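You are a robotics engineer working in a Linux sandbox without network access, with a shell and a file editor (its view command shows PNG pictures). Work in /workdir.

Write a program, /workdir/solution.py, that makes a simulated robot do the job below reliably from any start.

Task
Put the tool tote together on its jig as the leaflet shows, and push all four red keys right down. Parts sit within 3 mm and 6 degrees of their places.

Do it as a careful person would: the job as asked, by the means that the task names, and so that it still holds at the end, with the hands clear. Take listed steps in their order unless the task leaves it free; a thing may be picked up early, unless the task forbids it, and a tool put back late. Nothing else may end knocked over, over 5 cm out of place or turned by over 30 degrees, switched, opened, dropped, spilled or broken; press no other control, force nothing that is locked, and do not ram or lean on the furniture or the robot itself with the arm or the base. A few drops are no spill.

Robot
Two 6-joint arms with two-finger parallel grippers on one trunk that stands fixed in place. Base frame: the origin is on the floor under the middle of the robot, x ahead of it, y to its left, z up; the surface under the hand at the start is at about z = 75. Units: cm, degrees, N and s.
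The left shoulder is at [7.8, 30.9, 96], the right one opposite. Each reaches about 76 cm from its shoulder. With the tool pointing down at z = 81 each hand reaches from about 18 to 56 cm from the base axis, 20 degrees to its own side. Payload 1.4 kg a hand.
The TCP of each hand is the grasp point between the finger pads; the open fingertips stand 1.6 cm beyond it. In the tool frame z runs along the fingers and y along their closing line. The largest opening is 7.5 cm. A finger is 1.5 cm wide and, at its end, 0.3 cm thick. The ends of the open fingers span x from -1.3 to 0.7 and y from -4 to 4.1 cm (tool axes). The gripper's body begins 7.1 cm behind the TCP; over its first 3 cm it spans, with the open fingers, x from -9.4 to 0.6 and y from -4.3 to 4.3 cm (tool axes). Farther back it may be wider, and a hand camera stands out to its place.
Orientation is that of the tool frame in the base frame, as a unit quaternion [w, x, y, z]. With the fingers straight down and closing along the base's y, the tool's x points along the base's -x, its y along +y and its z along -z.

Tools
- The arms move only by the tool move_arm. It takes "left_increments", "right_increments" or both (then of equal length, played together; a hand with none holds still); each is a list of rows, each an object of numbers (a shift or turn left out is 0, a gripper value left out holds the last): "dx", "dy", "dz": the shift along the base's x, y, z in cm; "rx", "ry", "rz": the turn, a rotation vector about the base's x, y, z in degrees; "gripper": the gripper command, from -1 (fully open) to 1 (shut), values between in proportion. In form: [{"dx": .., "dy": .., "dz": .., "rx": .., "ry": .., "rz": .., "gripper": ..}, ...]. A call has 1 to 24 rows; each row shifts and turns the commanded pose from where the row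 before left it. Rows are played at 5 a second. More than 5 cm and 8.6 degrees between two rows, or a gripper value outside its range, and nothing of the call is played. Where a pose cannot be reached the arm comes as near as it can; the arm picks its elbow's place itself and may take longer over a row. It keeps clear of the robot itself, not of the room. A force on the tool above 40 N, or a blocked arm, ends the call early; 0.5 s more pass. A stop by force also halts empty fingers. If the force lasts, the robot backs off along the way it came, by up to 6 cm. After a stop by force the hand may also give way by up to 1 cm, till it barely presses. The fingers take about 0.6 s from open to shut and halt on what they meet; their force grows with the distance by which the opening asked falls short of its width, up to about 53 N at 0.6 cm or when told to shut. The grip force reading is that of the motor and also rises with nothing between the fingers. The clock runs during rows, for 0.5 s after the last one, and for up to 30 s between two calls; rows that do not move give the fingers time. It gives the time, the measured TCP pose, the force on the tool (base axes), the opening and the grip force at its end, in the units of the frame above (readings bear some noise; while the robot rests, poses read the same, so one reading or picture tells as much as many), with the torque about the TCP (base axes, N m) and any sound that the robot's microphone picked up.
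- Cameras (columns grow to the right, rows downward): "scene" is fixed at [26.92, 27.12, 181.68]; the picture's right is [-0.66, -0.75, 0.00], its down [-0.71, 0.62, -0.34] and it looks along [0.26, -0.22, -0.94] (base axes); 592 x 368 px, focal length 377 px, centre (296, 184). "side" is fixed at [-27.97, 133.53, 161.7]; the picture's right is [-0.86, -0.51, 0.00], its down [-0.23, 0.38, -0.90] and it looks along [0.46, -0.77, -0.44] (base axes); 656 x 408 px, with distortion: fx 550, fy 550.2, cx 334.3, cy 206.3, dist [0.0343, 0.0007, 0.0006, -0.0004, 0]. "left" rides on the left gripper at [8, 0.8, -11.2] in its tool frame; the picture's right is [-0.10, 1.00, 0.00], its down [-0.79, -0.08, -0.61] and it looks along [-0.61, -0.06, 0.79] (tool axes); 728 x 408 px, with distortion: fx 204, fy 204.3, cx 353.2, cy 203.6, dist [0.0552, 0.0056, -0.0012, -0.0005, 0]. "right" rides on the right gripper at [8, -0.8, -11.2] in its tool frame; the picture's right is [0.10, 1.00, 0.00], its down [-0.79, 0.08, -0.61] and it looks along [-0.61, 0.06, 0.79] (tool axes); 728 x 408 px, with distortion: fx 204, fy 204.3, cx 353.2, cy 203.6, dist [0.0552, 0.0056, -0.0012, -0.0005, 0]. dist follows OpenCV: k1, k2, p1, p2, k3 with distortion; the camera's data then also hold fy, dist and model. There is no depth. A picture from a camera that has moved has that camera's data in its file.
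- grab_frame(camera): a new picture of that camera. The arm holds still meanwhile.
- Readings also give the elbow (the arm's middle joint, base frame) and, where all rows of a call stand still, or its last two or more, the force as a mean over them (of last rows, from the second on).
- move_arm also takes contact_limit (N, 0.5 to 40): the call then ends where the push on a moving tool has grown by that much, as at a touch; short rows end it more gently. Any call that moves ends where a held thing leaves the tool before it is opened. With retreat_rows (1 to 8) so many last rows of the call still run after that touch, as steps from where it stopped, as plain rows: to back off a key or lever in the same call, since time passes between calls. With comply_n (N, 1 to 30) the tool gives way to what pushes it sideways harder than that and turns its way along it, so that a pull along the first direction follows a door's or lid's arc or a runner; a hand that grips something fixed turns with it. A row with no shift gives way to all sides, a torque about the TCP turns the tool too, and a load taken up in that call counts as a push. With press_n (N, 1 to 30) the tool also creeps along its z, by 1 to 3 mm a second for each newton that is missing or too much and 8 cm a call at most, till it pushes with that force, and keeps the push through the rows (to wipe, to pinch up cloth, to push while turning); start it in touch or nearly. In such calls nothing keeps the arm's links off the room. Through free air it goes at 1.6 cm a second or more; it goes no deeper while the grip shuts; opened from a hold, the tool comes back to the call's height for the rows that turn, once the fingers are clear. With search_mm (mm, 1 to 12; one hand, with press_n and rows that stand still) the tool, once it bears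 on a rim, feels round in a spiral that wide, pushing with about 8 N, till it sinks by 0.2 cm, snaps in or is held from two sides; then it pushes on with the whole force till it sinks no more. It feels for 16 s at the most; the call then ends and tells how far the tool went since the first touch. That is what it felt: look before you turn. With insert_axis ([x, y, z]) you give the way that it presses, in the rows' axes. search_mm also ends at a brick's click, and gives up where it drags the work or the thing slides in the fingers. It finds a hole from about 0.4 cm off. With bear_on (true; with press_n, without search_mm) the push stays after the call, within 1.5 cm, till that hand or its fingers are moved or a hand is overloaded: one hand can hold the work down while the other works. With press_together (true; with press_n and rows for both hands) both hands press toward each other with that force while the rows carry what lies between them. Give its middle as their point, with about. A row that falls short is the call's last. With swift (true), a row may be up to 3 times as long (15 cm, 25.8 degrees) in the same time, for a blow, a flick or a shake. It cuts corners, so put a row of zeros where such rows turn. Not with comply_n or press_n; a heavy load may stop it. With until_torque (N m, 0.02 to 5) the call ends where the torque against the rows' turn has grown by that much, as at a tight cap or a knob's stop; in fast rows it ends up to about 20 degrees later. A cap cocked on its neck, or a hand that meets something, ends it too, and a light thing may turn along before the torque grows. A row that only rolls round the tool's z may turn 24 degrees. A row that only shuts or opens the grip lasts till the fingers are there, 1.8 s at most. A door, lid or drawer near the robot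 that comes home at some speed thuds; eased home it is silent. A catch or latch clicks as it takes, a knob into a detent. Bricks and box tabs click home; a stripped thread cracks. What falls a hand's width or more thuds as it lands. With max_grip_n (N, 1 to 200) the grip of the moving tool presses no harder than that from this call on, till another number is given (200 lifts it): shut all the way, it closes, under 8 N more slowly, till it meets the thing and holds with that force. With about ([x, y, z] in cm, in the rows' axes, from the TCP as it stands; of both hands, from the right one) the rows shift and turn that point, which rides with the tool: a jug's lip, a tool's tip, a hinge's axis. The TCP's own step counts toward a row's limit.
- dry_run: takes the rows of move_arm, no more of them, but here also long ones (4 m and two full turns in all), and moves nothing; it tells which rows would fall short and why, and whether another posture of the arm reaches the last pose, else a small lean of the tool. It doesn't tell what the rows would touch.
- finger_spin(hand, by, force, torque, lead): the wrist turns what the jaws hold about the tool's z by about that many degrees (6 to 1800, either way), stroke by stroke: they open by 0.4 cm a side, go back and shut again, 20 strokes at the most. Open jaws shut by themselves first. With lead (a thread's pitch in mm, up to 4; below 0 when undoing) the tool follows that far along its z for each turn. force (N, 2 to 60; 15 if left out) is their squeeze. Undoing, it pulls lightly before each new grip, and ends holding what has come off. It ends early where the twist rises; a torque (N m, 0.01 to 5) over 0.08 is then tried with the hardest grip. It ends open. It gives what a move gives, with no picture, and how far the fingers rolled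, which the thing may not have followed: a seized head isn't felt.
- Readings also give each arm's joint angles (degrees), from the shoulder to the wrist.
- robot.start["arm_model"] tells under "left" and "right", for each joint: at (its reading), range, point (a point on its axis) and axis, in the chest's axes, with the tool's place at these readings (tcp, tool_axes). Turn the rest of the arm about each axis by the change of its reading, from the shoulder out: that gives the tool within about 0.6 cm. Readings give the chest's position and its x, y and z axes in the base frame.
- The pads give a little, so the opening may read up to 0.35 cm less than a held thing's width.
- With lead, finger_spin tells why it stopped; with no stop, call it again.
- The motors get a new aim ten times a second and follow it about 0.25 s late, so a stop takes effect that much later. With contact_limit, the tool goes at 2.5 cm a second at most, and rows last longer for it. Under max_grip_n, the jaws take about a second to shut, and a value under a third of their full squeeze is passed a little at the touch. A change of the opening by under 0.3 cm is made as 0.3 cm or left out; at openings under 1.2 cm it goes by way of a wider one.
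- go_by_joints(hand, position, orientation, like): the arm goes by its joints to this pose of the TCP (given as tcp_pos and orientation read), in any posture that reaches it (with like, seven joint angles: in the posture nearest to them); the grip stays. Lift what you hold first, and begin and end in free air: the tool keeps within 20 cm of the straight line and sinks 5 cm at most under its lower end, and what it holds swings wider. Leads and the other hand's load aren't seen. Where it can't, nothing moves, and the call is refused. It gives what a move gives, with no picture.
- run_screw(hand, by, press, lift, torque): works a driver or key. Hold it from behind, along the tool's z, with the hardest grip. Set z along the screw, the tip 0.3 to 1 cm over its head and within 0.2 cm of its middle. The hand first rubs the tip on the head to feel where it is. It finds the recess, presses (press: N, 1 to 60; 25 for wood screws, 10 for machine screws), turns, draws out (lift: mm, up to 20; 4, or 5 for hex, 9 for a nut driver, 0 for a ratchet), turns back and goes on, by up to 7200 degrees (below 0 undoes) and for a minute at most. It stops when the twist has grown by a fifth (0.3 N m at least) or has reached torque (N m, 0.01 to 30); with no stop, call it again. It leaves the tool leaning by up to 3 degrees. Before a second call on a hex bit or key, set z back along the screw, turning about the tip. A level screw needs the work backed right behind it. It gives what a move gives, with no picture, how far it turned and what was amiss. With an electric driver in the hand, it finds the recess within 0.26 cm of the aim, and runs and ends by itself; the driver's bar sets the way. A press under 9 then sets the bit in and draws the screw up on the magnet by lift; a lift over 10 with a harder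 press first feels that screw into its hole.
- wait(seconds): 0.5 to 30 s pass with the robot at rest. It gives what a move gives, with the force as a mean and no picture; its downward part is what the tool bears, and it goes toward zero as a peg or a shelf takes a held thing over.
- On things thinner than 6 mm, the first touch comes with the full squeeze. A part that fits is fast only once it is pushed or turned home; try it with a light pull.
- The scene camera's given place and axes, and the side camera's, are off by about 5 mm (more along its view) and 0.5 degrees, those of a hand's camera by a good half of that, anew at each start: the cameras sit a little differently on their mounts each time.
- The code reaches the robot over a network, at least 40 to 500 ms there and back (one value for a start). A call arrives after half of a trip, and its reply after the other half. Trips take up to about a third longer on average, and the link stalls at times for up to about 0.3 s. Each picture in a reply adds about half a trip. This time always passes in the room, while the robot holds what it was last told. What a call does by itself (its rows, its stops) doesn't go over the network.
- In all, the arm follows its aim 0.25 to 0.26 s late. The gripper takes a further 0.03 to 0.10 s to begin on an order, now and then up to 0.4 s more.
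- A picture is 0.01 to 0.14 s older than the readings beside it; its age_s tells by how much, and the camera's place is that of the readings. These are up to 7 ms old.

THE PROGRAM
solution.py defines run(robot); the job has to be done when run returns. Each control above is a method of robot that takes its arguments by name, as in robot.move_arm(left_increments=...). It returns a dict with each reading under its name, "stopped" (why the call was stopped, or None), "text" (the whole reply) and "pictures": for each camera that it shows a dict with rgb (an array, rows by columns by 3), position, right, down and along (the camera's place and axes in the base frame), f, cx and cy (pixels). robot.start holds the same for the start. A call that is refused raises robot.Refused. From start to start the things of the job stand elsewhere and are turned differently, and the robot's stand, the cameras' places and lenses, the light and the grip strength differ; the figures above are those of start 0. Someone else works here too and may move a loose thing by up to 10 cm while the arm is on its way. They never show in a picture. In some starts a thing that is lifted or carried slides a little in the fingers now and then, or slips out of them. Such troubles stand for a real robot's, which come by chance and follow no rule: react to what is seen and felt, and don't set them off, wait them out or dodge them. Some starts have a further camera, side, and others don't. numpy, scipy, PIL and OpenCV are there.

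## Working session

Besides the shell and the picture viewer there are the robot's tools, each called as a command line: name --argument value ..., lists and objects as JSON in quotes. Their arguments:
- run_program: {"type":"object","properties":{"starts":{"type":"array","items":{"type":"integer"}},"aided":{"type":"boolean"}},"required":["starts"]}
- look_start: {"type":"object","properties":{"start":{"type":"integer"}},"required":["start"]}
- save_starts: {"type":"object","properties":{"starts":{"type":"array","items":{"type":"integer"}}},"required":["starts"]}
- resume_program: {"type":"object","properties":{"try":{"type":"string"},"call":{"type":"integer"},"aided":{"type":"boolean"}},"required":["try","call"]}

Start 0 reads:
t: 0.0
left_tcp_pos: [28.02, 43.32, 99.98]
left_orientation: [0.0, 0.0, 1.0, 0.005]
left_force: [0.7, 0.3, -0.1]
left_ft_torque: [0.01, 0.01, 0.03]
left_width: 7.51
left_grasp_force: 0.1
left_joint angles: [-26.5, 5.1, 0.0, 94.8, 79.9, 90.5, -26.4]
left_elbow: [9.9, 31.9, 122.28]
right_tcp_pos: [28.5, -17.34, 100.24]
right_orientation: [-0.001, 0.001, 1.0, 0.002]
right_force: [0.3, -0.1, 0.4]
right_ft_torque: [0.01, 0.05, 0.02]
right_width: 7.51
right_grasp_force: 0.0
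right_joint angles: [25.0, 5.6, 0.0, 93.7, 80.7, 89.8, 25.1]
right_elbow: [10.11, -28.08, 122.3]
chest position: [0.0, 0.02, 96.0]
chest axes: [[1.0, 0.0, 0.0], [0.0, 1.0, 0.0], [0.0, 0.0, 1.0]]
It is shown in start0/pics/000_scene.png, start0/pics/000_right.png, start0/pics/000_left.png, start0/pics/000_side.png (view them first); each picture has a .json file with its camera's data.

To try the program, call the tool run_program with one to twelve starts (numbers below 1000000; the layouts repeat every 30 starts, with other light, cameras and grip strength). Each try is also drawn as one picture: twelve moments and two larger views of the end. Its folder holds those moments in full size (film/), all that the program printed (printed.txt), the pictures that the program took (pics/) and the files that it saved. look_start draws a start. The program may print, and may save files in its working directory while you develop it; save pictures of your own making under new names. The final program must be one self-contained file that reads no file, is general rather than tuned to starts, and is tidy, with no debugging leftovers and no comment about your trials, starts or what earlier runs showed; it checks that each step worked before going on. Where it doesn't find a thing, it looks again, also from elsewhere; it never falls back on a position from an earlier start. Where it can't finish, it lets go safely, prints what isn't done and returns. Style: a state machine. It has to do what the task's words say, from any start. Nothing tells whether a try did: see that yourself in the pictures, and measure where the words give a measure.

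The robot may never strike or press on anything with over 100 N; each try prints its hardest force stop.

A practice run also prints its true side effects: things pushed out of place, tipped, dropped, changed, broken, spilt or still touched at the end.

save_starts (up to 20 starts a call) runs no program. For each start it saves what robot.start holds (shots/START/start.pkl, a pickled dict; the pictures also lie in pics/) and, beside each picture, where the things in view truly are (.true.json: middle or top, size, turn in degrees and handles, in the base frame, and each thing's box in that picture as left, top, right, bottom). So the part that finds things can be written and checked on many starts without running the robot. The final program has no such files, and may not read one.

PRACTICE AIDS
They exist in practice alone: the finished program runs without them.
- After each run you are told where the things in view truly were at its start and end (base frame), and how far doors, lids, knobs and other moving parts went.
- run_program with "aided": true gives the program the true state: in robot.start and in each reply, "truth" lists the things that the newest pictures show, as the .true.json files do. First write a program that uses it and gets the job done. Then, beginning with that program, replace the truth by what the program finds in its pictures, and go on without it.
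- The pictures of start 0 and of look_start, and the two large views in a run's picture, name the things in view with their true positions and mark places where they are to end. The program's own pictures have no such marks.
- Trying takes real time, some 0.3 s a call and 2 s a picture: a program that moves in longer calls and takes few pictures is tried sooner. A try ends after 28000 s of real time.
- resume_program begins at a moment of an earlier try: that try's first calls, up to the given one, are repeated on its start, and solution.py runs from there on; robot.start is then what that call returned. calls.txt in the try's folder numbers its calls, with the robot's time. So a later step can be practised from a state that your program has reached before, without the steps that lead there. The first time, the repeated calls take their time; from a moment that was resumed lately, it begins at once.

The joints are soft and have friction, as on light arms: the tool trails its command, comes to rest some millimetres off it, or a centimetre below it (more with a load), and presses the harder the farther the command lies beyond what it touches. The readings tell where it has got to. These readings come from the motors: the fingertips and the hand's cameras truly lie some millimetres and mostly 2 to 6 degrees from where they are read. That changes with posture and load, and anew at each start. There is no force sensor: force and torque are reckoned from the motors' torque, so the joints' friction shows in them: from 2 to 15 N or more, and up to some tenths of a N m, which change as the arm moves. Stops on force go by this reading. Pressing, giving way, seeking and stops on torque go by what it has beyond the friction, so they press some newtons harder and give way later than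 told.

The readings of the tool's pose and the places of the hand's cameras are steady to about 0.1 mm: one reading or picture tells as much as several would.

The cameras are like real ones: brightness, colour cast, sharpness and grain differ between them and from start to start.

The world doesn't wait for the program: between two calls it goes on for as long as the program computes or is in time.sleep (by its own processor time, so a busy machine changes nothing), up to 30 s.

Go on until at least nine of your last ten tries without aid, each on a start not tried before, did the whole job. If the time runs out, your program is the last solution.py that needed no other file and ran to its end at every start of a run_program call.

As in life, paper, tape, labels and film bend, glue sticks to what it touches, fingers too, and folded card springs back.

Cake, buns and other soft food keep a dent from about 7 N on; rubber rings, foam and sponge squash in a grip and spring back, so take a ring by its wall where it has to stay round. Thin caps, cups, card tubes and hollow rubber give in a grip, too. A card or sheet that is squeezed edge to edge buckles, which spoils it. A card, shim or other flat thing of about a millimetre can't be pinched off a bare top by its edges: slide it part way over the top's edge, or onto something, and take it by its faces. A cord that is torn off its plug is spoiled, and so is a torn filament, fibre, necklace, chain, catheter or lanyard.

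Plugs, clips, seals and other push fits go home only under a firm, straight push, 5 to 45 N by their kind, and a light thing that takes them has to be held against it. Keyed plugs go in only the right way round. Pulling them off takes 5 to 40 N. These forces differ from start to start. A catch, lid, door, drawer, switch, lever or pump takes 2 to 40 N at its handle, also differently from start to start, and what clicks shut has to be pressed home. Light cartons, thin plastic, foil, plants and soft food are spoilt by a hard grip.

```bash
cd /workdir; ls -laR . | head -50; cat start0/pics/*.json; nproc; free -g; python3 -c "import numpy, scipy, cv2, PIL; print(numpy.__version__, scipy.__version__, cv2.__version__, PIL.__version__)"; python3 --version
```

```text
.:
total 16
drwxr-xr-x  4 agent agent 4096 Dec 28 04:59 .
drwxr-xr-x 22 root  root  4096 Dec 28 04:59 ..
drwxr-xr-x  2 agent agent 4096 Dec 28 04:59 pics
drwxr-xr-x  3 agent agent 4096 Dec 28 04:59 start0

./pics:
total 8
drwxr-xr-x 2 agent agent 4096 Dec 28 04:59 .
drwxr-xr-x 4 agent agent 4096 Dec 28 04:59 ..

./start0:
total 12
drwxr-xr-x 3 agent agent 4096 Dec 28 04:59 .
drwxr-xr-x 4 agent agent 4096 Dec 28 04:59 ..
drwxr-xr-x 2 agent agent 4096 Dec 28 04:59 pics

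./start0/pics:
total 1608
drwxr-xr-x 2 agent agent   4096 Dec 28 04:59 .
drwxr-xr-x 3 agent agent   4096 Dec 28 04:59 ..
-rw-r--r-- 1 agent agent    274 Jan  1  1970 000_left.json
-rw-r--r-- 1 agent agent 394182 Jan  1  1970 000_left.png
-rw-r--r-- 1 agent agent    274 Jan  1  1970 000_right.json
-rw-r--r-- 1 agent agent 416991 Jan  1  1970 000_right.png
-rw-r--r-- 1 agent agent    196 Jan  1  1970 000_scene.json
-rw-r--r-- 1 agent agent 370808 Jan  1  1970 000_scene.png
-rw-r--r-- 1 agent agent    276 Jan  1  1970 000_side.json
-rw-r--r-- 1 agent agent 430734 Jan  1  1970 000_side.png
{"position": [19.94, 44.03, 111.21], "right": [0.0962, 0.9953, 0.0098], "down": [0.7873, -0.0821, 0.611], "along": [0.609, -0.0511, -0.7915], "f": 204.0, "cx": 353.2, "cy": 203.6, "fy": 204.3, "dist": [0.0552, 0.0056, -0.0012, -0.0005, 0], "model": "radial", "age_s": 0.127}{"position": [20.48, -18.21, 111.4], "right": [-0.0961, 0.9953, 0.003], "down": [0.7879, 0.0742, 0.6113], "along": [0.6082, 0.0612, -0.7914], "f": 204.0, "cx": 353.2, "cy": 203.6, "fy": 204.3, "dist": [0.0552, 0.0056, -0.0012, -0.0005, 0], "model": "radial", "age_s": 0.126}{"position": [26.92, 27.12, 181.68], "right": [-0.6584, -0.7527, 0.0], "down": [-0.7076, 0.619, -0.3407], "along": [0.2565, -0.2244, -0.9402], "f": 377.2, "cx": 296.0, "cy": 184.0, "age_s": 0.126}{"position": [-27.97, 133.53, 161.7], "right": [-0.8601, -0.5102, 0.0], "down": [-0.2257, 0.3805, -0.8968], "along": [0.4575, -0.7713, -0.4424], "f": 550.0, "cx": 334.3, "cy": 206.3, "fy": 550.2, "dist": [0.0343, 0.0007, 0.0006, -0.0004, 0], "model": "radial", "age_s": 0.098}2
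               total        used        free      shared  buff/cache   available
Mem:               3           0           3           0           0           3
Swap:              0           0           0
2.3.5 1.16.1 4.12.0 12.3.0
Python 3.13.15
```

View /workdir/start0/pics/000_scene.png

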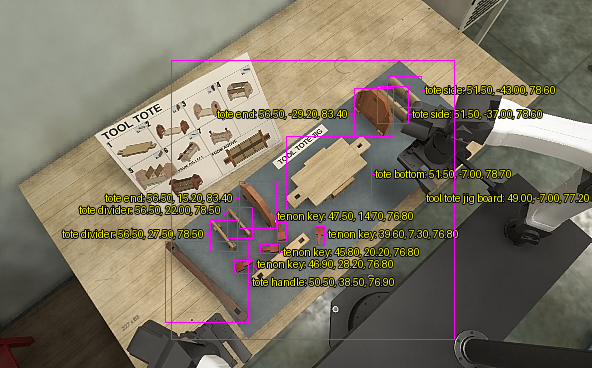

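View /workdir/start0/pics/000_right.png

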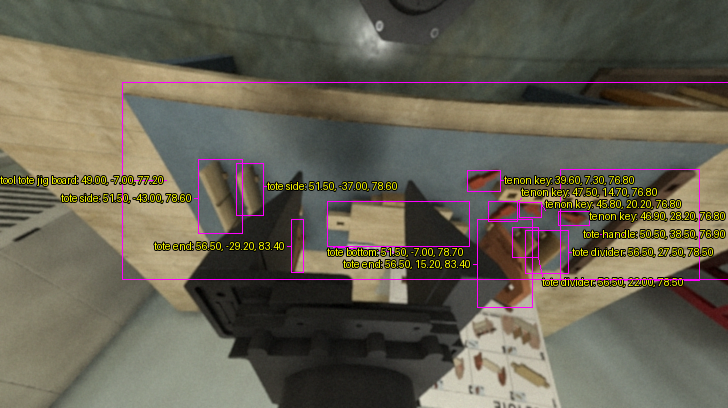

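View /workdir/start0/pics/000_left.png

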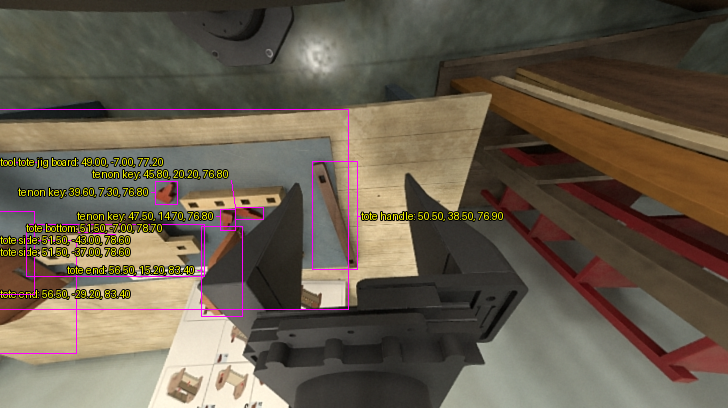

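View /workdir/start0/pics/000_side.png

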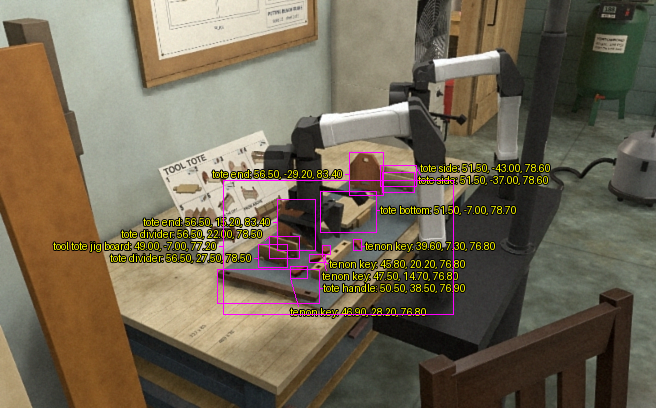

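save_starts --starts '[0,1,2,3,4,5,6,7,8,9,10,11,12,13,14,15,16,17,18,19]'

```text
shots/0: start.pkl, pics/000_scene.true.json, pics/000_right.true.json, pics/000_left.true.json, pics/000_side.true.json
shots/1: start.pkl, pics/000_scene.true.json, pics/000_right.true.json, pics/000_left.true.json, pics/000_side.true.json
shots/2: start.pkl, pics/000_scene.true.json, pics/000_right.true.json, pics/000_left.true.json, pics/000_side.true.json
shots/3: start.pkl, pics/000_scene.true.json, pics/000_right.true.json, pics/000_left.true.json, pics/000_side.true.json
shots/4: start.pkl, pics/000_scene.true.json, pics/000_right.true.json, pics/000_left.true.json, pics/000_side.true.json
shots/5: start.pkl, pics/000_scene.true.json, pics/000_right.true.json, pics/000_left.true.json, pics/000_side.true.json
shots/6: start.pkl, pics/000_scene.true.json, pics/000_right.true.json, pics/000_left.true.json, pics/000_side.true.json
shots/7: start.pkl, pics/000_scene.true.json, pics/000_right.true.json, pics/000_left.true.json, pics/000_side.true.json
shots/8: start.pkl, pics/000_scene.true.json, pics/000_right.true.json, pics/000_left.true.json, pics/000_side.true.json
shots/9: start.pkl, pics/000_scene.true.json, pics/000_right.true.json, pics/000_left.true.json, pics/000_side.true.json
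shots/10: start.pkl, pics/000_scene.true.json, pics/000_right.true.json, pics/000_left.true.json, pics/000_side.true.json
shots/11: start.pkl, pics/000_scene.true.json, pics/000_right.true.json, pics/000_left.true.json, pics/000_side.true.json
shots/12: start.pkl, pics/000_scene.true.json, pics/000_right.true.json, pics/000_left.true.json, pics/000_side.true.json
shots/13: start.pkl, pics/000_scene.true.json, pics/000_right.true.json, pics/000_left.true.json, pics/000_side.true.json
shots/14: start.pkl, pics/000_scene.true.json, pics/000_right.true.json, pics/000_left.true.json, pics/000_side.true.json
shots/15: start.pkl, pics/000_scene.true.json, pics/000_right.true.json, pics/000_left.true.json, pics/000_side.true.json
shots/16: start.pkl, pics/000_scene.true.json, pics/000_right.true.json, pics/000_left.true.json, pics/000_side.true.json
shots/17: start.pkl, pics/000_scene.true.json, pics/000_right.true.json, pics/000_left.true.json, pics/000_side.true.json
shots/18: start.pkl, pics/000_scene.true.json, pics/000_right.true.json, pics/000_left.true.json, pics/000_side.true.json
shots/19: start.pkl, pics/000_scene.true.json, pics/000_right.true.json, pics/000_left.true.json, pics/000_side.true.json
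```

```bash
cd /workdir; ls -R shots | head -40; cat shots/0/pics/*scene.true.json
```

```text
shots:
0
1
10
11
12
13
14
15
16
17
18
19
2
3
4
5
6
7
8
9

shots/0:
pics
start.pkl

shots/0/pics:
000_left.json
000_left.png
000_left.true.json
000_right.json
000_right.png
000_right.true.json
000_scene.json
000_scene.png
000_scene.true.json
000_side.json
000_side.png
000_side.true.json

{"time_s": 0.0, "things": [{"name": "tote end", "centre": [56.5, -29.2, 83.4], "size": [1.4, 13.2, 14.6], "yaw": -90.0, "tilt": 0, "foot_top_z": [76.1, 90.7], "box": [354, 88, 393, 136]}, {"name": "tote handle", "centre": [50.5, 38.5, 76.9], "size": [30.0, 2.2, 1.6], "yaw": -172.0, "tilt": 0, "foot_top_z": [76.1, 77.7], "box": [165, 241, 248, 322]}, {"name": "tote end", "centre": [56.5, 15.2, 83.4], "size": [1.4, 13.2, 14.6], "yaw": 90.0, "tilt": 0, "foot_top_z": [76.1, 90.7], "box": [239, 181, 276, 228]}, {"name": "tenon key", "centre": [46.9, 28.2, 76.8], "size": [1.4, 2.2, 5.2], "yaw": -107.0, "tilt": 90, "foot_top_z": [76.1, 77.5], "box": [234, 260, 253, 273]}, {"name": "tote side", "centre": [51.5, -37.0, 78.6], "size": [20.9, 1.0, 5.0], "yaw": 0.0, "tilt": 0, "foot_top_z": [76.1, 81.1], "box": [377, 86, 408, 123]}, {"name": "tenon key", "centre": [45.8, 20.2, 76.8], "size": [1.4, 2.2, 5.2], "yaw": 57.0, "tilt": 90, "foot_top_z": [76.1, 77.5], "box": [260, 244, 279, 253]}, {"name": "tote side", "centre": [51.5, -43.0, 78.6], "size": [20.9, 1.0, 5.0], "yaw": 180.0, "tilt": 0, "foot_top_z": [76.1, 81.1], "box": [387, 76, 421, 107]}, {"name": "tenon key", "centre": [47.5, 14.7, 76.8], "size": [1.4, 2.2, 5.2], "yaw": -30.0, "tilt": 90, "foot_top_z": [76.1, 77.5], "box": [277, 222, 286, 241]}, {"name": "tote divider", "centre": [56.5, 22.0, 78.5], "size": [9.7, 0.8, 4.8], "yaw": 0.0, "tilt": 0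, "foot_top_z": [76.1, 80.9], "box": [227, 207, 252, 238]}, {"name": "tenon key", "centre": [39.6, 7.3, 76.8], "size": [1.4, 2.2, 5.2], "yaw": 135.0, "tilt": 90, "foot_top_z": [76.1, 77.5], "box": [315, 226, 324, 245]}, {"name": "tote divider", "centre": [56.5, 27.5, 78.5], "size": [9.7, 0.8, 4.8], "yaw": 0.0, "tilt": 0, "foot_top_z": [76.1, 80.9], "box": [210, 220, 237, 251]}, {"name": "tote bottom", "centre": [51.5, -7.0, 78.7], "size": [30.0, 11.0, 2.3], "yaw": -90.0, "tilt": 0, "foot_top_z": [77.6, 79.9], "box": [286, 136, 371, 209]}, {"name": "tool tote jig board", "centre": [49.0, -7.0, 77.2], "size": [92.0, 35.0, 4.4], "yaw": -90.0, "tilt": 0, "foot_top_z": [75.0, 79.4], "box": [171, 60, 454, 339]}]}
```

```bash
cd /workdir; mkdir -p dev v; cat > dev/a1.py <<'E'
import pickle, json, numpy as np, cv2
s=pickle.load(open('shots/0/start.pkl','rb'))
for k,v in s.items():
    if k=='pictures':
        for c,p in v.items(): print(c,{a:(b.shape if a=='rgb' else b) for a,b in p.items()})
    else: print(k,':',v)
im=cv2.imread('shots/0/pics/000_scene.png')
cv2.imwrite('v/a.png',cv2.resize(im[30:350,80:480],None,fx=4,fy=4,interpolation=cv2.INTER_CUBIC))
im=cv2.imread('shots/0/pics/000_side.png')
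cv2.imwrite('v/b.png',cv2.resize(im[110:330,140:480],None,fx=4.5,fy=4.5,interpolation=cv2.INTER_CUBIC))
E
python3 dev/a1.py
```

```text
stopped : None
text : t: 0.0
left_tcp_pos: [28.02, 43.32, 99.98]
left_orientation: [0.0, 0.0, 1.0, 0.005]
left_force: [0.7, 0.3, -0.1]
left_ft_torque: [0.01, 0.01, 0.03]
left_width: 7.51
left_grasp_force: 0.1
left_joint angles: [-26.5, 5.1, 0.0, 94.8, 79.9, 90.5, -26.4]
left_elbow: [9.9, 31.9, 122.28]
right_tcp_pos: [28.5, -17.34, 100.24]
right_orientation: [-0.001, 0.001, 1.0, 0.002]
right_force: [0.3, -0.1, 0.4]
right_ft_torque: [0.01, 0.05, 0.02]
right_width: 7.51
right_grasp_force: 0.0
right_joint angles: [25.0, 5.6, 0.0, 93.7, 80.7, 89.8, 25.1]
right_elbow: [10.11, -28.08, 122.3]
chest position: [0.0, 0.02, 96.0]
chest axes: [[1.0, 0.0, 0.0], [0.0, 1.0, 0.0], [0.0, 0.0, 1.0]]
t : 0.0
left_tcp_pos : [28.02, 43.32, 99.98]
left_orientation : [0.0, 0.0, 1.0, 0.005]
left_force : [0.7, 0.3, -0.1]
left_ft_torque : [0.01, 0.01, 0.03]
left_width : 7.51
left_grasp_force : 0.1
left_joint angles : [-26.5, 5.1, 0.0, 94.8, 79.9, 90.5, -26.4]
left_elbow : [9.9, 31.9, 122.28]
right_tcp_pos : [28.5, -17.34, 100.24]
right_orientation : [-0.001, 0.001, 1.0, 0.002]
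right_force : [0.3, -0.1, 0.4]
right_ft_torque : [0.01, 0.05, 0.02]
right_width : 7.51
right_grasp_force : 0.0
right_joint angles : [25.0, 5.6, 0.0, 93.7, 80.7, 89.8, 25.1]
right_elbow : [10.11, -28.08, 122.3]
chest position : [0.0, 0.02, 96.0]
chest axes : [[1.0, 0.0, 0.0], [0.0, 1.0, 0.0], [0.0, 0.0, 1.0]]
scene {'position': array([ 26.92,  27.12, 181.68]), 'right': array([-0.6584, -0.7527,  0.    ]), 'down': array([-0.7076,  0.619 , -0.3407]), 'along': array([ 0.2565, -0.2244, -0.9402]), 'f': 377.2, 'cx': 296.0, 'cy': 184.0, 'age_s': 0.126, 'rgb': (368, 592, 3)}
right {'position': array([ 20.48, -18.21, 111.4 ]), 'right': array([-0.0961,  0.9953,  0.003 ]), 'down': array([0.7879, 0.0742, 0.6113]), 'along': array([ 0.6082,  0.0612, -0.7914]), 'f': 204.0, 'cx': 353.2, 'cy': 203.6, 'fy': 204.3, 'dist': array([ 0.0552,  0.0056, -0.0012, -0.0005,  0.    ]), 'model': 'radial', 'age_s': 0.126, 'rgb': (408, 728, 3)}
left {'position': array([ 19.94,  44.03, 111.21]), 'right': array([0.0962, 0.9953, 0.0098]), 'down': array([ 0.7873, -0.0821,  0.611 ]), 'along': array([ 0.609 , -0.0511, -0.7915]), 'f': 204.0, 'cx': 353.2, 'cy': 203.6, 'fy': 204.3, 'dist': array([ 0.0552,  0.0056, -0.0012, -0.0005,  0.    ]), 'model': 'radial', 'age_s': 0.127, 'rgb': (408, 728, 3)}
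side {'position': array([-27.97, 133.53, 161.7 ]), 'right': array([-0.8601, -0.5102,  0.    ]), 'down': array([-0.2257,  0.3805, -0.8968]), 'along': array([ 0.4575, -0.7713, -0.4424]), 'f': 550.0, 'cx': 334.3, 'cy': 206.3, 'fy': 550.2, 'dist': array([ 0.0343,  0.0007,  0.0006, -0.0004,  0.    ]), 'model': 'radial', 'age_s': 0.098, 'rgb': (408, 656, 3)}
arm_model : {'left': {'at': [-26.45, 5.06, 0.0, 94.79, 79.91, 90.54, -26.43], 'range': [[-148.0, 173.0], [-88.0, 118.0], [0.0, 0.0], [2.0, 175.0], [-88.0, 88.0], [2.0, 178.0], [-118.0, 118.0]], 'point': [[6.0, 30.0, -4.09], [7.79, 30.89, 0.0], [7.79, 30.89, 0.0], [9.88, 31.93, 26.3], [32.41, 43.14, 28.02], [35.97, 44.91, 20.63], [32.43, 43.19, 17.09]], 'axis': [[0.0, 0.0, -1.0], [-0.4455, 0.8953, 0.0], [0.0, 0.0, 0.0], [-0.4455, 0.8953, 0.0], [-0.4455, 0.8953, 0.0], [0.8953, 0.4455, 0.0041], [0.0006, -0.0103, 0.9999]], 'slides': [False, False, False, False, False, False, False], 'tcp': [28.02, 43.32, 3.99], 'tool_axes': [[-1.0, -0.0005, 0.0006], [-0.0005, 0.9999, 0.0103], [-0.0006, 0.0103, -0.9999]]}, 'right': {'at': [25.03, 5.6, 0.0, 93.66, 80.75, 89.79, 25.14], 'range': [[-148.0, 173.0], [-88.0, 118.0], [0.0, 0.0], [2.0, 175.0], [-88.0, 88.0], [2.0, 178.0], [-118.0, 118.0]], 'point': [[6.0, -30.0, -4.09], [7.81, -29.15, 0.0], [7.81, -29.15, 0.0], [10.15, -28.06, 26.27], [32.93, -17.42, 28.25], [36.51, -15.75, 20.85], [32.92, -17.41, 17.32]], 'axis': [[0.0, 0.0, 1.0], [-0.4231, 0.9061, 0.0], [0.0, 0.0, 0.0], [-0.4231, 0.9061, 0.0], [-0.4231, 0.9061, 0.0], [-0.9061, -0.4231, 0.0001], [-0.0016, 0.0033, -1.0]], 'slides': [False, False, False, False, False, False, False], 'tcp': [28.5, -17.36, 4.23], 'tool_axes': [[-1.0, 0.002, 0.0016], [0.002, 1.0, 0.0033], [-0.0016, 0.0033, -1.0]]}}
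```

View /workdir/v/a.png

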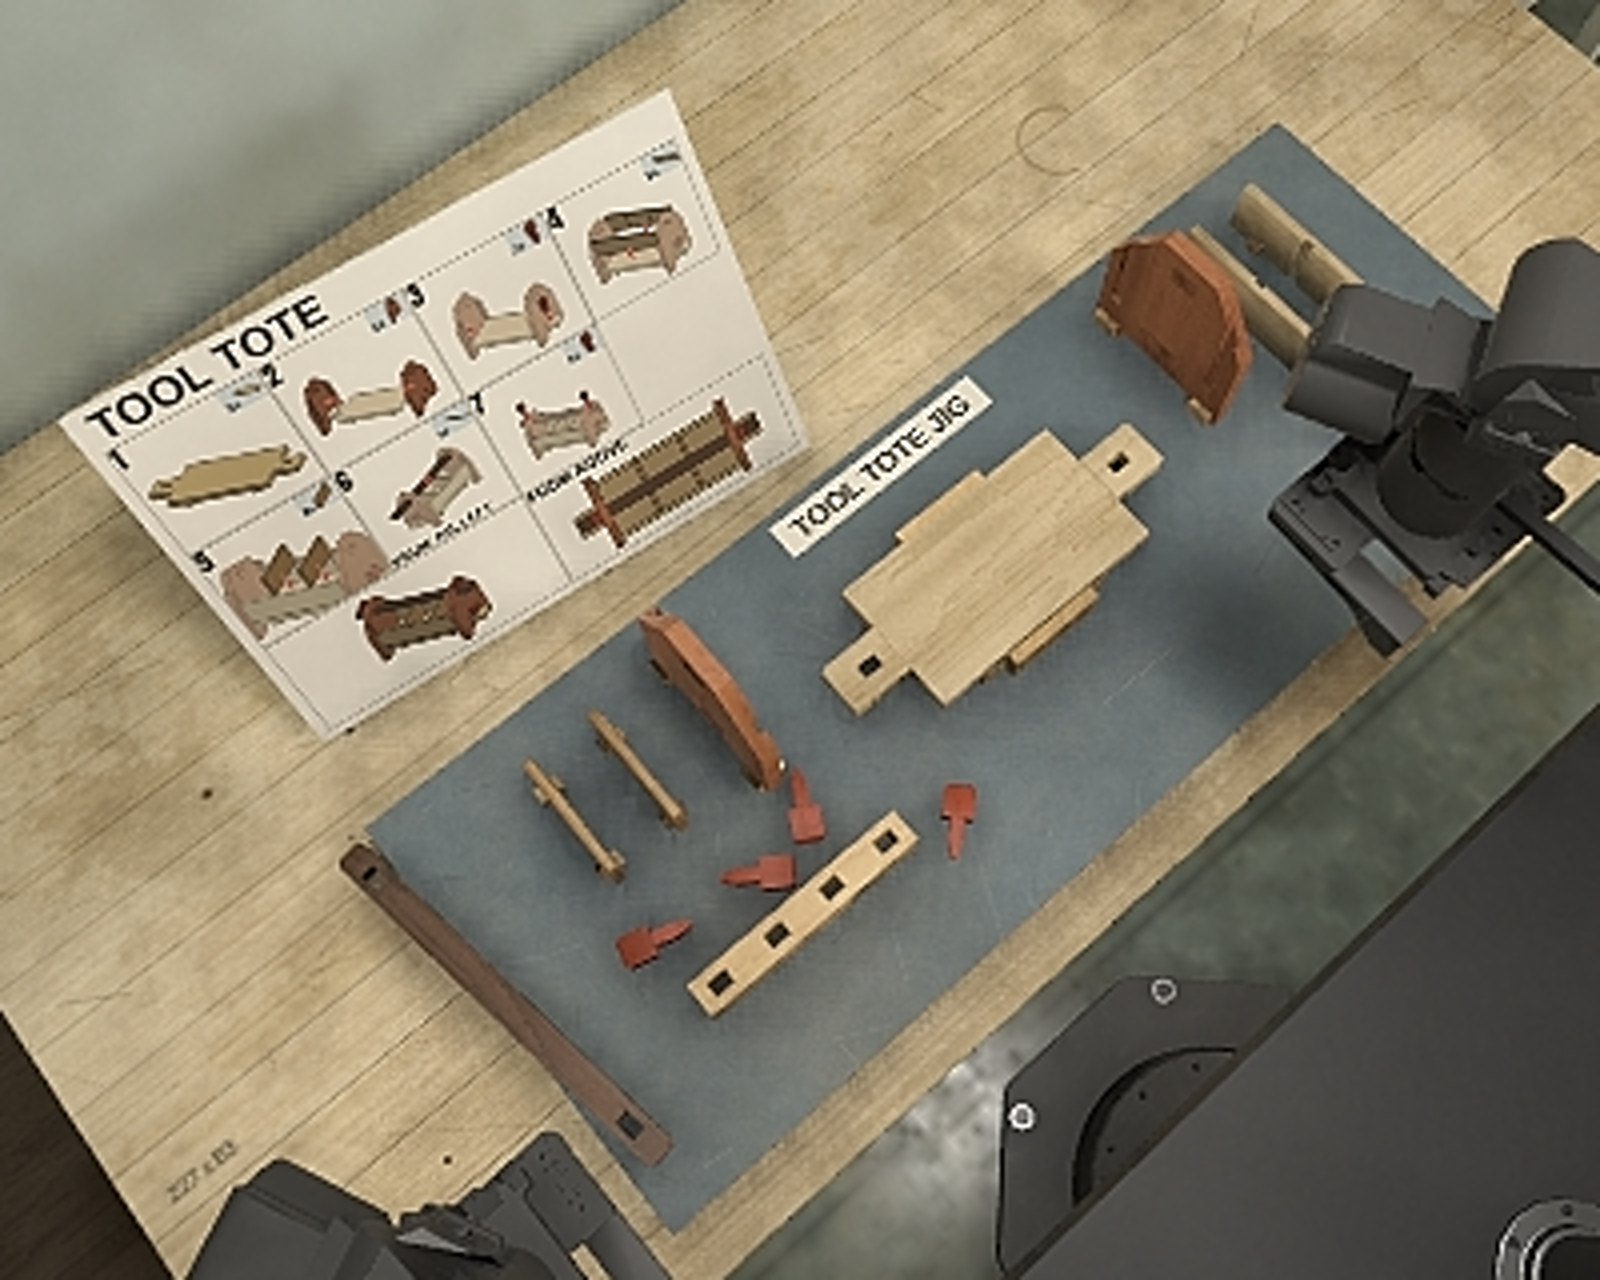

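View /workdir/v/b.png

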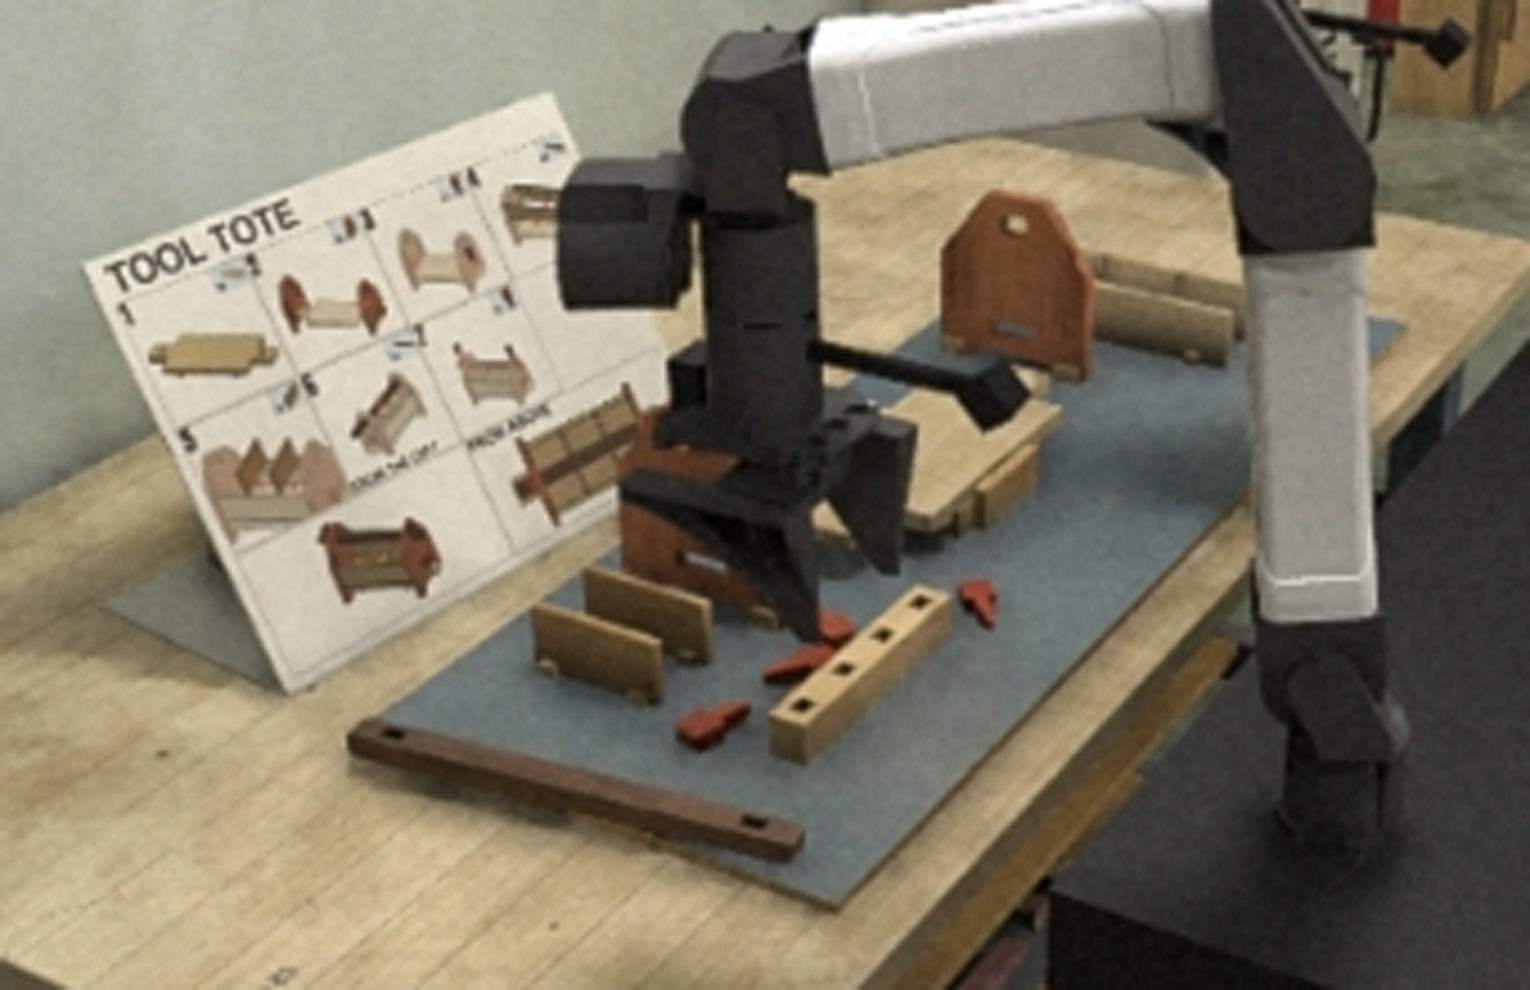

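save_starts --starts '[20,21,22,23,24,25,26,27,28,29]'

```text
shots/20: start.pkl, pics/000_scene.true.json, pics/000_right.true.json, pics/000_left.true.json, pics/000_side.true.json
shots/21: start.pkl, pics/000_scene.true.json, pics/000_right.true.json, pics/000_left.true.json, pics/000_side.true.json
shots/22: start.pkl, pics/000_scene.true.json, pics/000_right.true.json, pics/000_left.true.json, pics/000_side.true.json
shots/23: start.pkl, pics/000_scene.true.json, pics/000_right.true.json, pics/000_left.true.json, pics/000_side.true.json
shots/24: start.pkl, pics/000_scene.true.json, pics/000_right.true.json, pics/000_left.true.json, pics/000_side.true.json
shots/25: start.pkl, pics/000_scene.true.json, pics/000_right.true.json, pics/000_left.true.json, pics/000_side.true.json
shots/26: start.pkl, pics/000_scene.true.json, pics/000_right.true.json, pics/000_left.true.json, pics/000_side.true.json
shots/27: start.pkl, pics/000_scene.true.json, pics/000_right.true.json, pics/000_left.true.json, pics/000_side.true.json
shots/28: start.pkl, pics/000_scene.true.json, pics/000_right.true.json, pics/000_left.true.json, pics/000_side.true.json
shots/29: start.pkl, pics/000_scene.true.json, pics/000_right.true.json, pics/000_left.true.json, pics/000_side.true.json
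```

```bash
cd /workdir; cat > dev/a2.py <<'E'
import pickle, json, numpy as np, cv2, glob
for i in range(30):
    s=pickle.load(open(f'shots/{i}/start.pkl','rb'))
    th={}
    for f in glob.glob(f'shots/{i}/pics/*.true.json'):
        for t in json.load(open(f))['things']:
            th[(t['name'],tuple(t['centre']))]=t
    print('---',i,list(s['pictures']),s['left_tcp_pos'],s['right_tcp_pos'],s['chest position'], s['pictures']['scene']['position'], s['pictures']['scene']['rgb'].shape, s['pictures']['left']['rgb'].shape,s['pictures']['left']['f'])
    if i<8:
      for k in sorted(th):
        t=th[k]; print('   ',t['name'],t['centre'],t['size'],t['yaw'],t['tilt'])
E
python3 dev/a2.py
```

```text
--- 0 ['scene', 'right', 'left', 'side'] [28.02, 43.32, 99.98] [28.5, -17.34, 100.24] [0.0, 0.02, 96.0] [ 26.92  27.12 181.68] (368, 592, 3) (408, 728, 3) 204.0
    tenon key [39.6, 7.3, 76.8] [1.4, 2.2, 5.2] 135.0 90
    tenon key [45.8, 20.2, 76.8] [1.4, 2.2, 5.2] 57.0 90
    tenon key [46.9, 28.2, 76.8] [1.4, 2.2, 5.2] -107.0 90
    tenon key [47.5, 14.7, 76.8] [1.4, 2.2, 5.2] -30.0 90
    tool tote jig board [49.0, -7.0, 77.2] [92.0, 35.0, 4.4] -90.0 0
    tote bottom [51.5, -7.0, 78.7] [30.0, 11.0, 2.3] -90.0 0
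    tote divider [56.5, 22.0, 78.5] [9.7, 0.8, 4.8] 0.0 0
    tote divider [56.5, 27.5, 78.5] [9.7, 0.8, 4.8] 0.0 0
    tote end [56.5, -29.2, 83.4] [1.4, 13.2, 14.6] -90.0 0
    tote end [56.5, 15.2, 83.4] [1.4, 13.2, 14.6] 90.0 0
    tote handle [50.5, 38.5, 76.9] [30.0, 2.2, 1.6] -172.0 0
    tote side [51.5, -43.0, 78.6] [20.9, 1.0, 5.0] 180.0 0
    tote side [51.5, -37.0, 78.6] [20.9, 1.0, 5.0] 0.0 0
--- 1 ['scene', 'right', 'left', 'side'] [26.83, 45.22, 99.99] [25.2, -46.96, 99.92] [0.01, -0.0, 96.01] [ 22.99 -13.5  187.71] (368, 592, 3) (408, 728, 3) 204.0
    tenon key [28.0, 21.2, 76.8] [1.4, 2.2, 5.2] -2.0 90
    tenon key [29.9, 27.5, 76.8] [1.4, 2.2, 5.2] 20.0 90
    tenon key [36.8, 7.2, 76.8] [1.4, 2.2, 5.2] 80.0 90
    tenon key [42.1, 24.4, 76.8] [1.4, 2.2, 5.2] -148.0 90
    tote divider [51.5, 27.0, 78.5] [9.7, 0.8, 4.8] 0.0 0
    tote divider [51.5, 32.5, 78.5] [9.7, 0.8, 4.8] 0.0 0
    tote end [51.5, -24.2, 83.4] [1.4, 13.2, 14.6] -90.0 0
    tote end [51.5, 20.2, 83.4] [1.4, 13.2, 14.6] 90.0 0
    tote handle [45.5, 39.0, 76.9] [30.0, 2.2, 1.6] 0.0 0
    tote side [46.5, -38.0, 78.6] [20.9, 1.0, 5.0] 180.0 0
    tote side [46.5, -32.0, 78.6] [20.9, 1.0, 5.0] 0.0 0
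--- 2 ['scene', 'right', 'left', 'side'] [26.95, 45.62, 100.15] [28.74, -17.11, 100.24] [-0.01, -0.01, 96.0] [ 23.7  -16.51 183.13] (368, 592, 3) (408, 728, 3) 204.0
    tenon key [33.0, 20.3, 76.8] [1.4, 2.2, 5.2] -11.0 90
    tenon key [33.4, 23.8, 76.8] [1.4, 2.2, 5.2] -81.0 90
    tenon key [39.5, 15.2, 76.8] [1.4, 2.2, 5.2] 86.0 90
    tenon key [44.4, 30.6, 76.8] [1.4, 2.2, 5.2] 97.0 90
    tool tote jig board [49.0, -2.0, 77.2] [92.0, 35.0, 4.4] -90.0 0
    tote bottom [51.5, -2.0, 78.7] [30.0, 11.0, 2.3] -90.0 0
    tote divider [56.5, 27.0, 78.5] [9.7, 0.8, 4.8] 0.0 0
    tote divider [56.5, 32.5, 78.5] [9.7, 0.8, 4.8] 0.0 0
    tote end [56.5, -24.2, 83.4] [1.4, 13.2, 14.6] -90.0 0
    tote end [56.5, 20.2, 83.4] [1.4, 13.2, 14.6] 90.0 0
    tote handle [42.5, 43.7, 76.9] [30.0, 2.2, 1.6] 7.0 0
    tote side [51.5, -38.0, 78.6] [20.9, 1.0, 5.0] 180.0 0
    tote side [51.5, -32.0, 78.6] [20.9, 1.0, 5.0] 0.0 0
--- 3 ['scene', 'right', 'left', 'side'] [25.18, 47.02, 99.99] [30.44, -14.17, 100.38] [-0.01, -0.01, 95.98] [ 5.5560e+01 -1.0000e-02  1.8802e+02] (368, 592, 3) (408, 728, 3) 204.0
    tenon key [31.3, 26.8, 76.8] [1.4, 2.2, 5.2] 0.0 113
    tenon key [33.7, 32.0, 76.8] [1.4, 2.2, 5.2] 166.0 90
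    tenon key [41.4, 13.9, 76.8] [1.4, 2.2, 5.2] -65.0 90
    tenon key [49.2, 36.4, 76.8] [1.4, 2.2, 5.2] -32.0 90
    tool tote jig board [49.0, 3.0, 77.2] [92.0, 35.0, 4.4] -90.0 0
    tote bottom [51.5, 3.0, 78.7] [30.0, 11.0, 2.3] -90.0 0
    tote divider [56.5, 32.0, 78.5] [9.7, 0.8, 4.8] 0.0 0
    tote divider [56.5, 37.5, 78.5] [9.7, 0.8, 4.8] 0.0 0
    tote end [56.5, -19.2, 83.4] [1.4, 13.2, 14.6] -90.0 0
    tote end [56.5, 25.2, 83.4] [1.4, 13.2, 14.6] 90.0 0
    tote handle [50.5, 44.0, 76.9] [30.0, 2.2, 1.6] 0.0 0
    tote side [51.5, -33.0, 78.6] [20.9, 1.0, 5.0] 180.0 0
    tote side [51.5, -27.0, 78.6] [20.9, 1.0, 5.0] 0.0 0
--- 4 ['scene', 'right', 'left', 'side'] [26.75, 45.3, 102.62] [29.99, -15.02, 100.38] [0.02, -0.01, 95.98] [ 18.81  -7.26 186.88] (368, 592, 3) (408, 728, 3) 204.0
    tenon key [33.4, 23.9, 76.8] [1.4, 2.2, 5.2] -99.0 90
    tenon key [41.5, 22.1, 78.9] [1.4, 2.2, 5.2] -90.0 0
    tenon key [45.7, 19.8, 76.8] [1.4, 2.2, 5.2] 135.0 90
    tenon key [45.9, 34.6, 76.8] [1.4, 2.2, 5.2] -13.0 90
    tool tote jig board [49.0, -2.0, 77.2] [92.0, 35.0, 4.4] -90.0 0
    tote bottom [51.5, -2.0, 78.7] [30.0, 11.0, 2.3] -90.0 0
    tote divider [56.5, 27.0, 78.5] [9.7, 0.8, 4.8] 0.0 0
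    tote divider [56.5, 32.5, 78.5] [9.7, 0.8, 4.8] 0.0 0
    tote end [56.5, -24.2, 83.4] [1.4, 13.2, 14.6] -90.0 0
    tote end [56.5, 20.2, 83.4] [1.4, 13.2, 14.6] 90.0 0
    tote handle [50.5, 39.0, 76.9] [30.0, 2.2, 1.6] 0.0 0
    tote side [51.5, -38.0, 78.6] [20.9, 1.0, 5.0] 180.0 0
    tote side [51.5, -32.0, 78.6] [20.9, 1.0, 5.0] 0.0 0
--- 5 ['scene', 'right', 'left', 'side'] [26.87, 45.16, 100.07] [29.26, -15.87, 100.21] [-0.0, 0.02, 95.99] [ 46.36  18.77 229.04] (368, 592, 3) (408, 728, 3) 204.0
    tenon key [27.3, 24.3, 76.8] [1.4, 2.2, 5.2] -167.0 90
    tenon key [31.7, 20.3, 76.8] [1.4, 2.2, 5.2] 16.0 90
    tenon key [36.5, 26.9, 78.9] [1.4, 2.2, 5.2] -90.0 0
    tenon key [46.6, 30.1, 76.8] [1.4, 2.2, 5.2] 178.0 90
    tool tote jig board [44.0, -2.0, 77.2] [92.0, 35.0, 4.4] -90.0 0
    tote bottom [46.5, -2.0, 78.7] [30.0, 11.0, 2.3] -90.0 0
    tote divider [51.5, 27.0, 78.5] [9.7, 0.8, 4.8] 0.0 0
    tote divider [51.5, 32.5, 78.5] [9.7, 0.8, 4.8] 0.0 0
    tote end [51.5, -24.2, 83.4] [1.4, 13.2, 14.6] -90.0 0
    tote end [51.5, 20.2, 83.4] [1.4, 13.2, 14.6] 90.0 0
    tote handle [45.7, 44.1, 76.9] [30.0, 2.2, 1.6] 35.0 7
    tote side [46.5, -38.0, 78.6] [20.9, 1.0, 5.0] 180.0 0
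    tote side [46.5, -32.0, 78.6] [20.9, 1.0, 5.0] 0.0 0
--- 6 ['scene', 'right', 'left', 'side'] [29.27, 41.51, 100.03] [31.37, -23.99, 100.23] [0.0, 0.0, 96.0] [ 25.75   0.93 188.37] (368, 592, 3) (408, 728, 3) 204.0
    tenon key [33.4, -2.3, 76.8] [1.4, 2.2, 5.2] -117.0 90
    tenon key [35.6, 23.9, 76.8] [1.4, 2.2, 5.2] 58.0 90
    tenon key [37.7, 13.6, 76.8] [1.4, 2.2, 5.2] -139.0 90
    tenon key [41.5, 16.9, 78.9] [1.4, 2.2, 5.2] -90.0 0
    tool tote jig board [49.0, -12.0, 77.2] [92.0, 35.0, 4.4] -90.0 0
    tote bottom [51.5, -12.0, 78.7] [30.0, 11.0, 2.3] -90.0 0
    tote divider [56.5, 17.0, 78.5] [9.7, 0.8, 4.8] 0.0 0
    tote divider [56.5, 22.5, 78.5] [9.7, 0.8, 4.8] 0.0 0
    tote end [56.5, -34.2, 83.4] [1.4, 13.2, 14.6] -90.0 0
    tote end [56.5, 10.2, 83.4] [1.4, 13.2, 14.6] 90.0 0
    tote handle [52.8, 34.2, 76.9] [30.0, 2.2, 1.6] 151.0 8
    tote side [51.5, -48.0, 78.6] [20.9, 1.0, 5.0] 180.0 0
    tote side [51.5, -42.0, 78.6] [20.9, 1.0, 5.0] 0.0 0
--- 7 ['scene', 'right', 'left', 'side'] [26.99, 45.52, 99.98] [28.71, -16.89, 100.21] [-0.0, -0.01, 96.0] [ 17.32  -7.21 189.23] (368, 592, 3) (408, 728, 3) 204.0
    tenon key [26.8, 18.5, 76.8] [1.4, 2.2, 5.2] -9.0 90
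    tenon key [30.8, 28.6, 76.8] [1.4, 2.2, 5.2] -109.0 90
    tenon key [31.2, 21.9, 76.8] [1.4, 2.2, 5.2] 91.0 90
    tenon key [39.2, 25.6, 76.8] [1.4, 2.2, 5.2] -86.0 90
    tool tote jig board [44.0, -2.0, 77.2] [92.0, 35.0, 4.4] -90.0 0
    tote bottom [46.5, -2.0, 78.7] [30.0, 11.0, 2.3] -90.0 0
    tote divider [51.5, 27.0, 78.5] [9.7, 0.8, 4.8] 0.0 0
    tote divider [51.5, 32.5, 78.5] [9.7, 0.8, 4.8] 0.0 0
    tote end [51.5, -24.2, 83.4] [1.4, 13.2, 14.6] -90.0 0
    tote end [51.5, 20.2, 83.4] [1.4, 13.2, 14.6] 90.0 0
    tote handle [48.3, 44.4, 76.9] [30.0, 2.2, 1.6] 145.0 7
    tote side [46.5, -38.0, 78.6] [20.9, 1.0, 5.0] 180.0 0
    tote side [46.5, -32.0, 78.6] [20.9, 1.0, 5.0] 0.0 0
--- 8 ['scene', 'right', 'left', 'side'] [28.14, 43.42, 100.04] [31.98, -23.29, 100.23] [-0.01, 0.01, 96.0] [ 22.05 -16.58 183.39] (368, 592, 3) (408, 728, 3) 204.0
--- 9 ['scene', 'right', 'left', 'side'] [26.73, 45.18, 100.08] [25.34, -46.94, 102.61] [0.0, 0.0, 96.01] [ 12.87 -10.15 185.14] (368, 592, 3) (408, 728, 3) 204.0
--- 10 ['scene', 'right', 'left', 'side'] [26.78, 45.32, 99.95] [28.93, -16.69, 100.25] [0.01, 0.02, 96.0] [ 32.48   2.21 187.74] (368, 592, 3) (408, 728, 3) 204.0
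--- 11 ['scene', 'right', 'left', 'side'] [26.84, 45.27, 99.86] [30.73, -13.19, 100.21] [-0.02, -0.01, 95.99] [ 20.45  -9.62 185.63] (368, 592, 3) (408, 728, 3) 204.0
--- 12 ['scene', 'right', 'left', 'side'] [25.39, 47.34, 100.19] [26.8, -45.12, 99.99] [0.01, -0.01, 95.99] [ 25.75 -22.68 188.22] (368, 592, 3) (408, 728, 3) 204.0
--- 13 ['scene', 'right', 'left', 'side'] [27.0, 45.66, 100.17] [30.74, -12.86, 100.2] [0.01, 0.0, 96.0] [ 22.65 -14.15 182.49] (368, 592, 3) (408, 728, 3) 204.0
--- 14 ['scene', 'right', 'left', 'side'] [31.2, 11.97, 100.25] [32.06, -22.99, 100.24] [0.01, 0.01, 96.01] [ 71.12 -23.84 184.86] (368, 592, 3) (408, 728, 3) 204.0
--- 15 ['scene', 'right', 'left', 'side'] [29.31, 41.51, 99.98] [28.2, -17.9, 100.26] [-0.01, -0.01, 95.99] [  2.05   3.99 215.34] (368, 592, 3) (408, 728, 3) 204.0
--- 16 ['scene', 'right', 'left', 'side'] [30.49, 13.23, 100.26] [30.05, -14.92, 100.37] [-0.02, -0.0, 96.01] [ 62.87  27.18 184.28] (368, 592, 3) (408, 728, 3) 204.0
--- 17 ['scene', 'right', 'left', 'side'] [26.78, 45.28, 100.03] [30.92, -12.59, 100.22] [0.0, 0.01, 96.01] [ 37.84  -8.56 189.38] (368, 592, 3) (408, 728, 3) 204.0
--- 18 ['scene', 'right', 'left', 'side'] [26.91, 45.56, 100.08] [30.91, -12.4, 100.21] [0.0, 0.01, 96.01] [ 41.03  -7.56 187.19] (368, 592, 3) (408, 728, 3) 204.0
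--- 19 ['scene', 'right', 'left', 'side'] [26.94, 45.6, 100.23] [30.31, -13.88, 99.97] [-0.01, 0.0, 96.0] [ 46.77  -5.74 191.1 ] (368, 592, 3) (408, 728, 3) 204.0
--- 20 ['scene', 'right', 'left', 'side'] [26.73, 45.27, 100.04] [29.98, -14.42, 100.19] [-0.01, -0.0, 95.99] [ 15.81  -6.36 183.14] (368, 592, 3) (408, 728, 3) 204.0
--- 21 ['scene', 'right', 'left', 'side'] [26.99, 45.6, 100.12] [29.21, -15.99, 100.21] [-0.02, -0.0, 96.0] [ 26.31  13.85 187.67] (368, 592, 3) (408, 728, 3) 204.0
--- 22 ['scene', 'right', 'left', 'side'] [25.38, 47.26, 100.25] [31.03, -12.2, 100.18] [0.0, 0.0, 96.0] [ 28.24 -12.8  182.84] (368, 592, 3) (408, 728, 3) 204.0
--- 23 ['scene', 'right', 'left', 'side'] [26.81, 45.18, 102.44] [30.02, -14.95, 100.39] [-0.01, 0.01, 96.0] [ 21.71 -15.94 181.31] (368, 592, 3) (408, 728, 3) 204.0
--- 24 ['scene', 'right', 'left', 'side'] [28.1, 43.34, 99.96] [29.51, -15.8, 100.25] [0.01, -0.0, 96.0] [ 72.5    0.49 188.25] (368, 592, 3) (408, 728, 3) 204.0
--- 25 ['scene', 'right', 'left', 'side'] [26.72, 45.26, 100.03] [31.0, -12.27, 100.18] [-0.02, -0.01, 96.0] [ 14.66  32.18 216.5 ] (368, 592, 3) (408, 728, 3) 204.0
--- 26 ['scene', 'right', 'left', 'side'] [26.97, 45.67, 100.13] [29.59, -15.46, 100.23] [0.01, 0.0, 96.0] [ 43.1  -15.44 186.06] (368, 592, 3) (408, 728, 3) 204.0
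--- 27 ['scene', 'right', 'left', 'side'] [25.19, 47.04, 102.93] [26.81, -45.16, 100.06] [0.0, -0.01, 96.03] [ 28.11 -14.35 189.42] (368, 592, 3) (408, 728, 3) 204.0
--- 28 ['scene', 'right', 'left', 'side'] [26.8, 45.18, 99.94] [30.76, -12.81, 100.22] [-0.0, -0.01, 96.0] [ 47.42 -15.31 186.84] (368, 592, 3) (408, 728, 3) 204.0
--- 29 ['scene', 'right', 'left', 'side'] [26.84, 45.16, 100.04] [30.77, -12.81, 100.21] [0.01, 0.0, 96.02] [ 50.16 -14.87 186.56] (368, 592, 3) (408, 728, 3) 204.0
```

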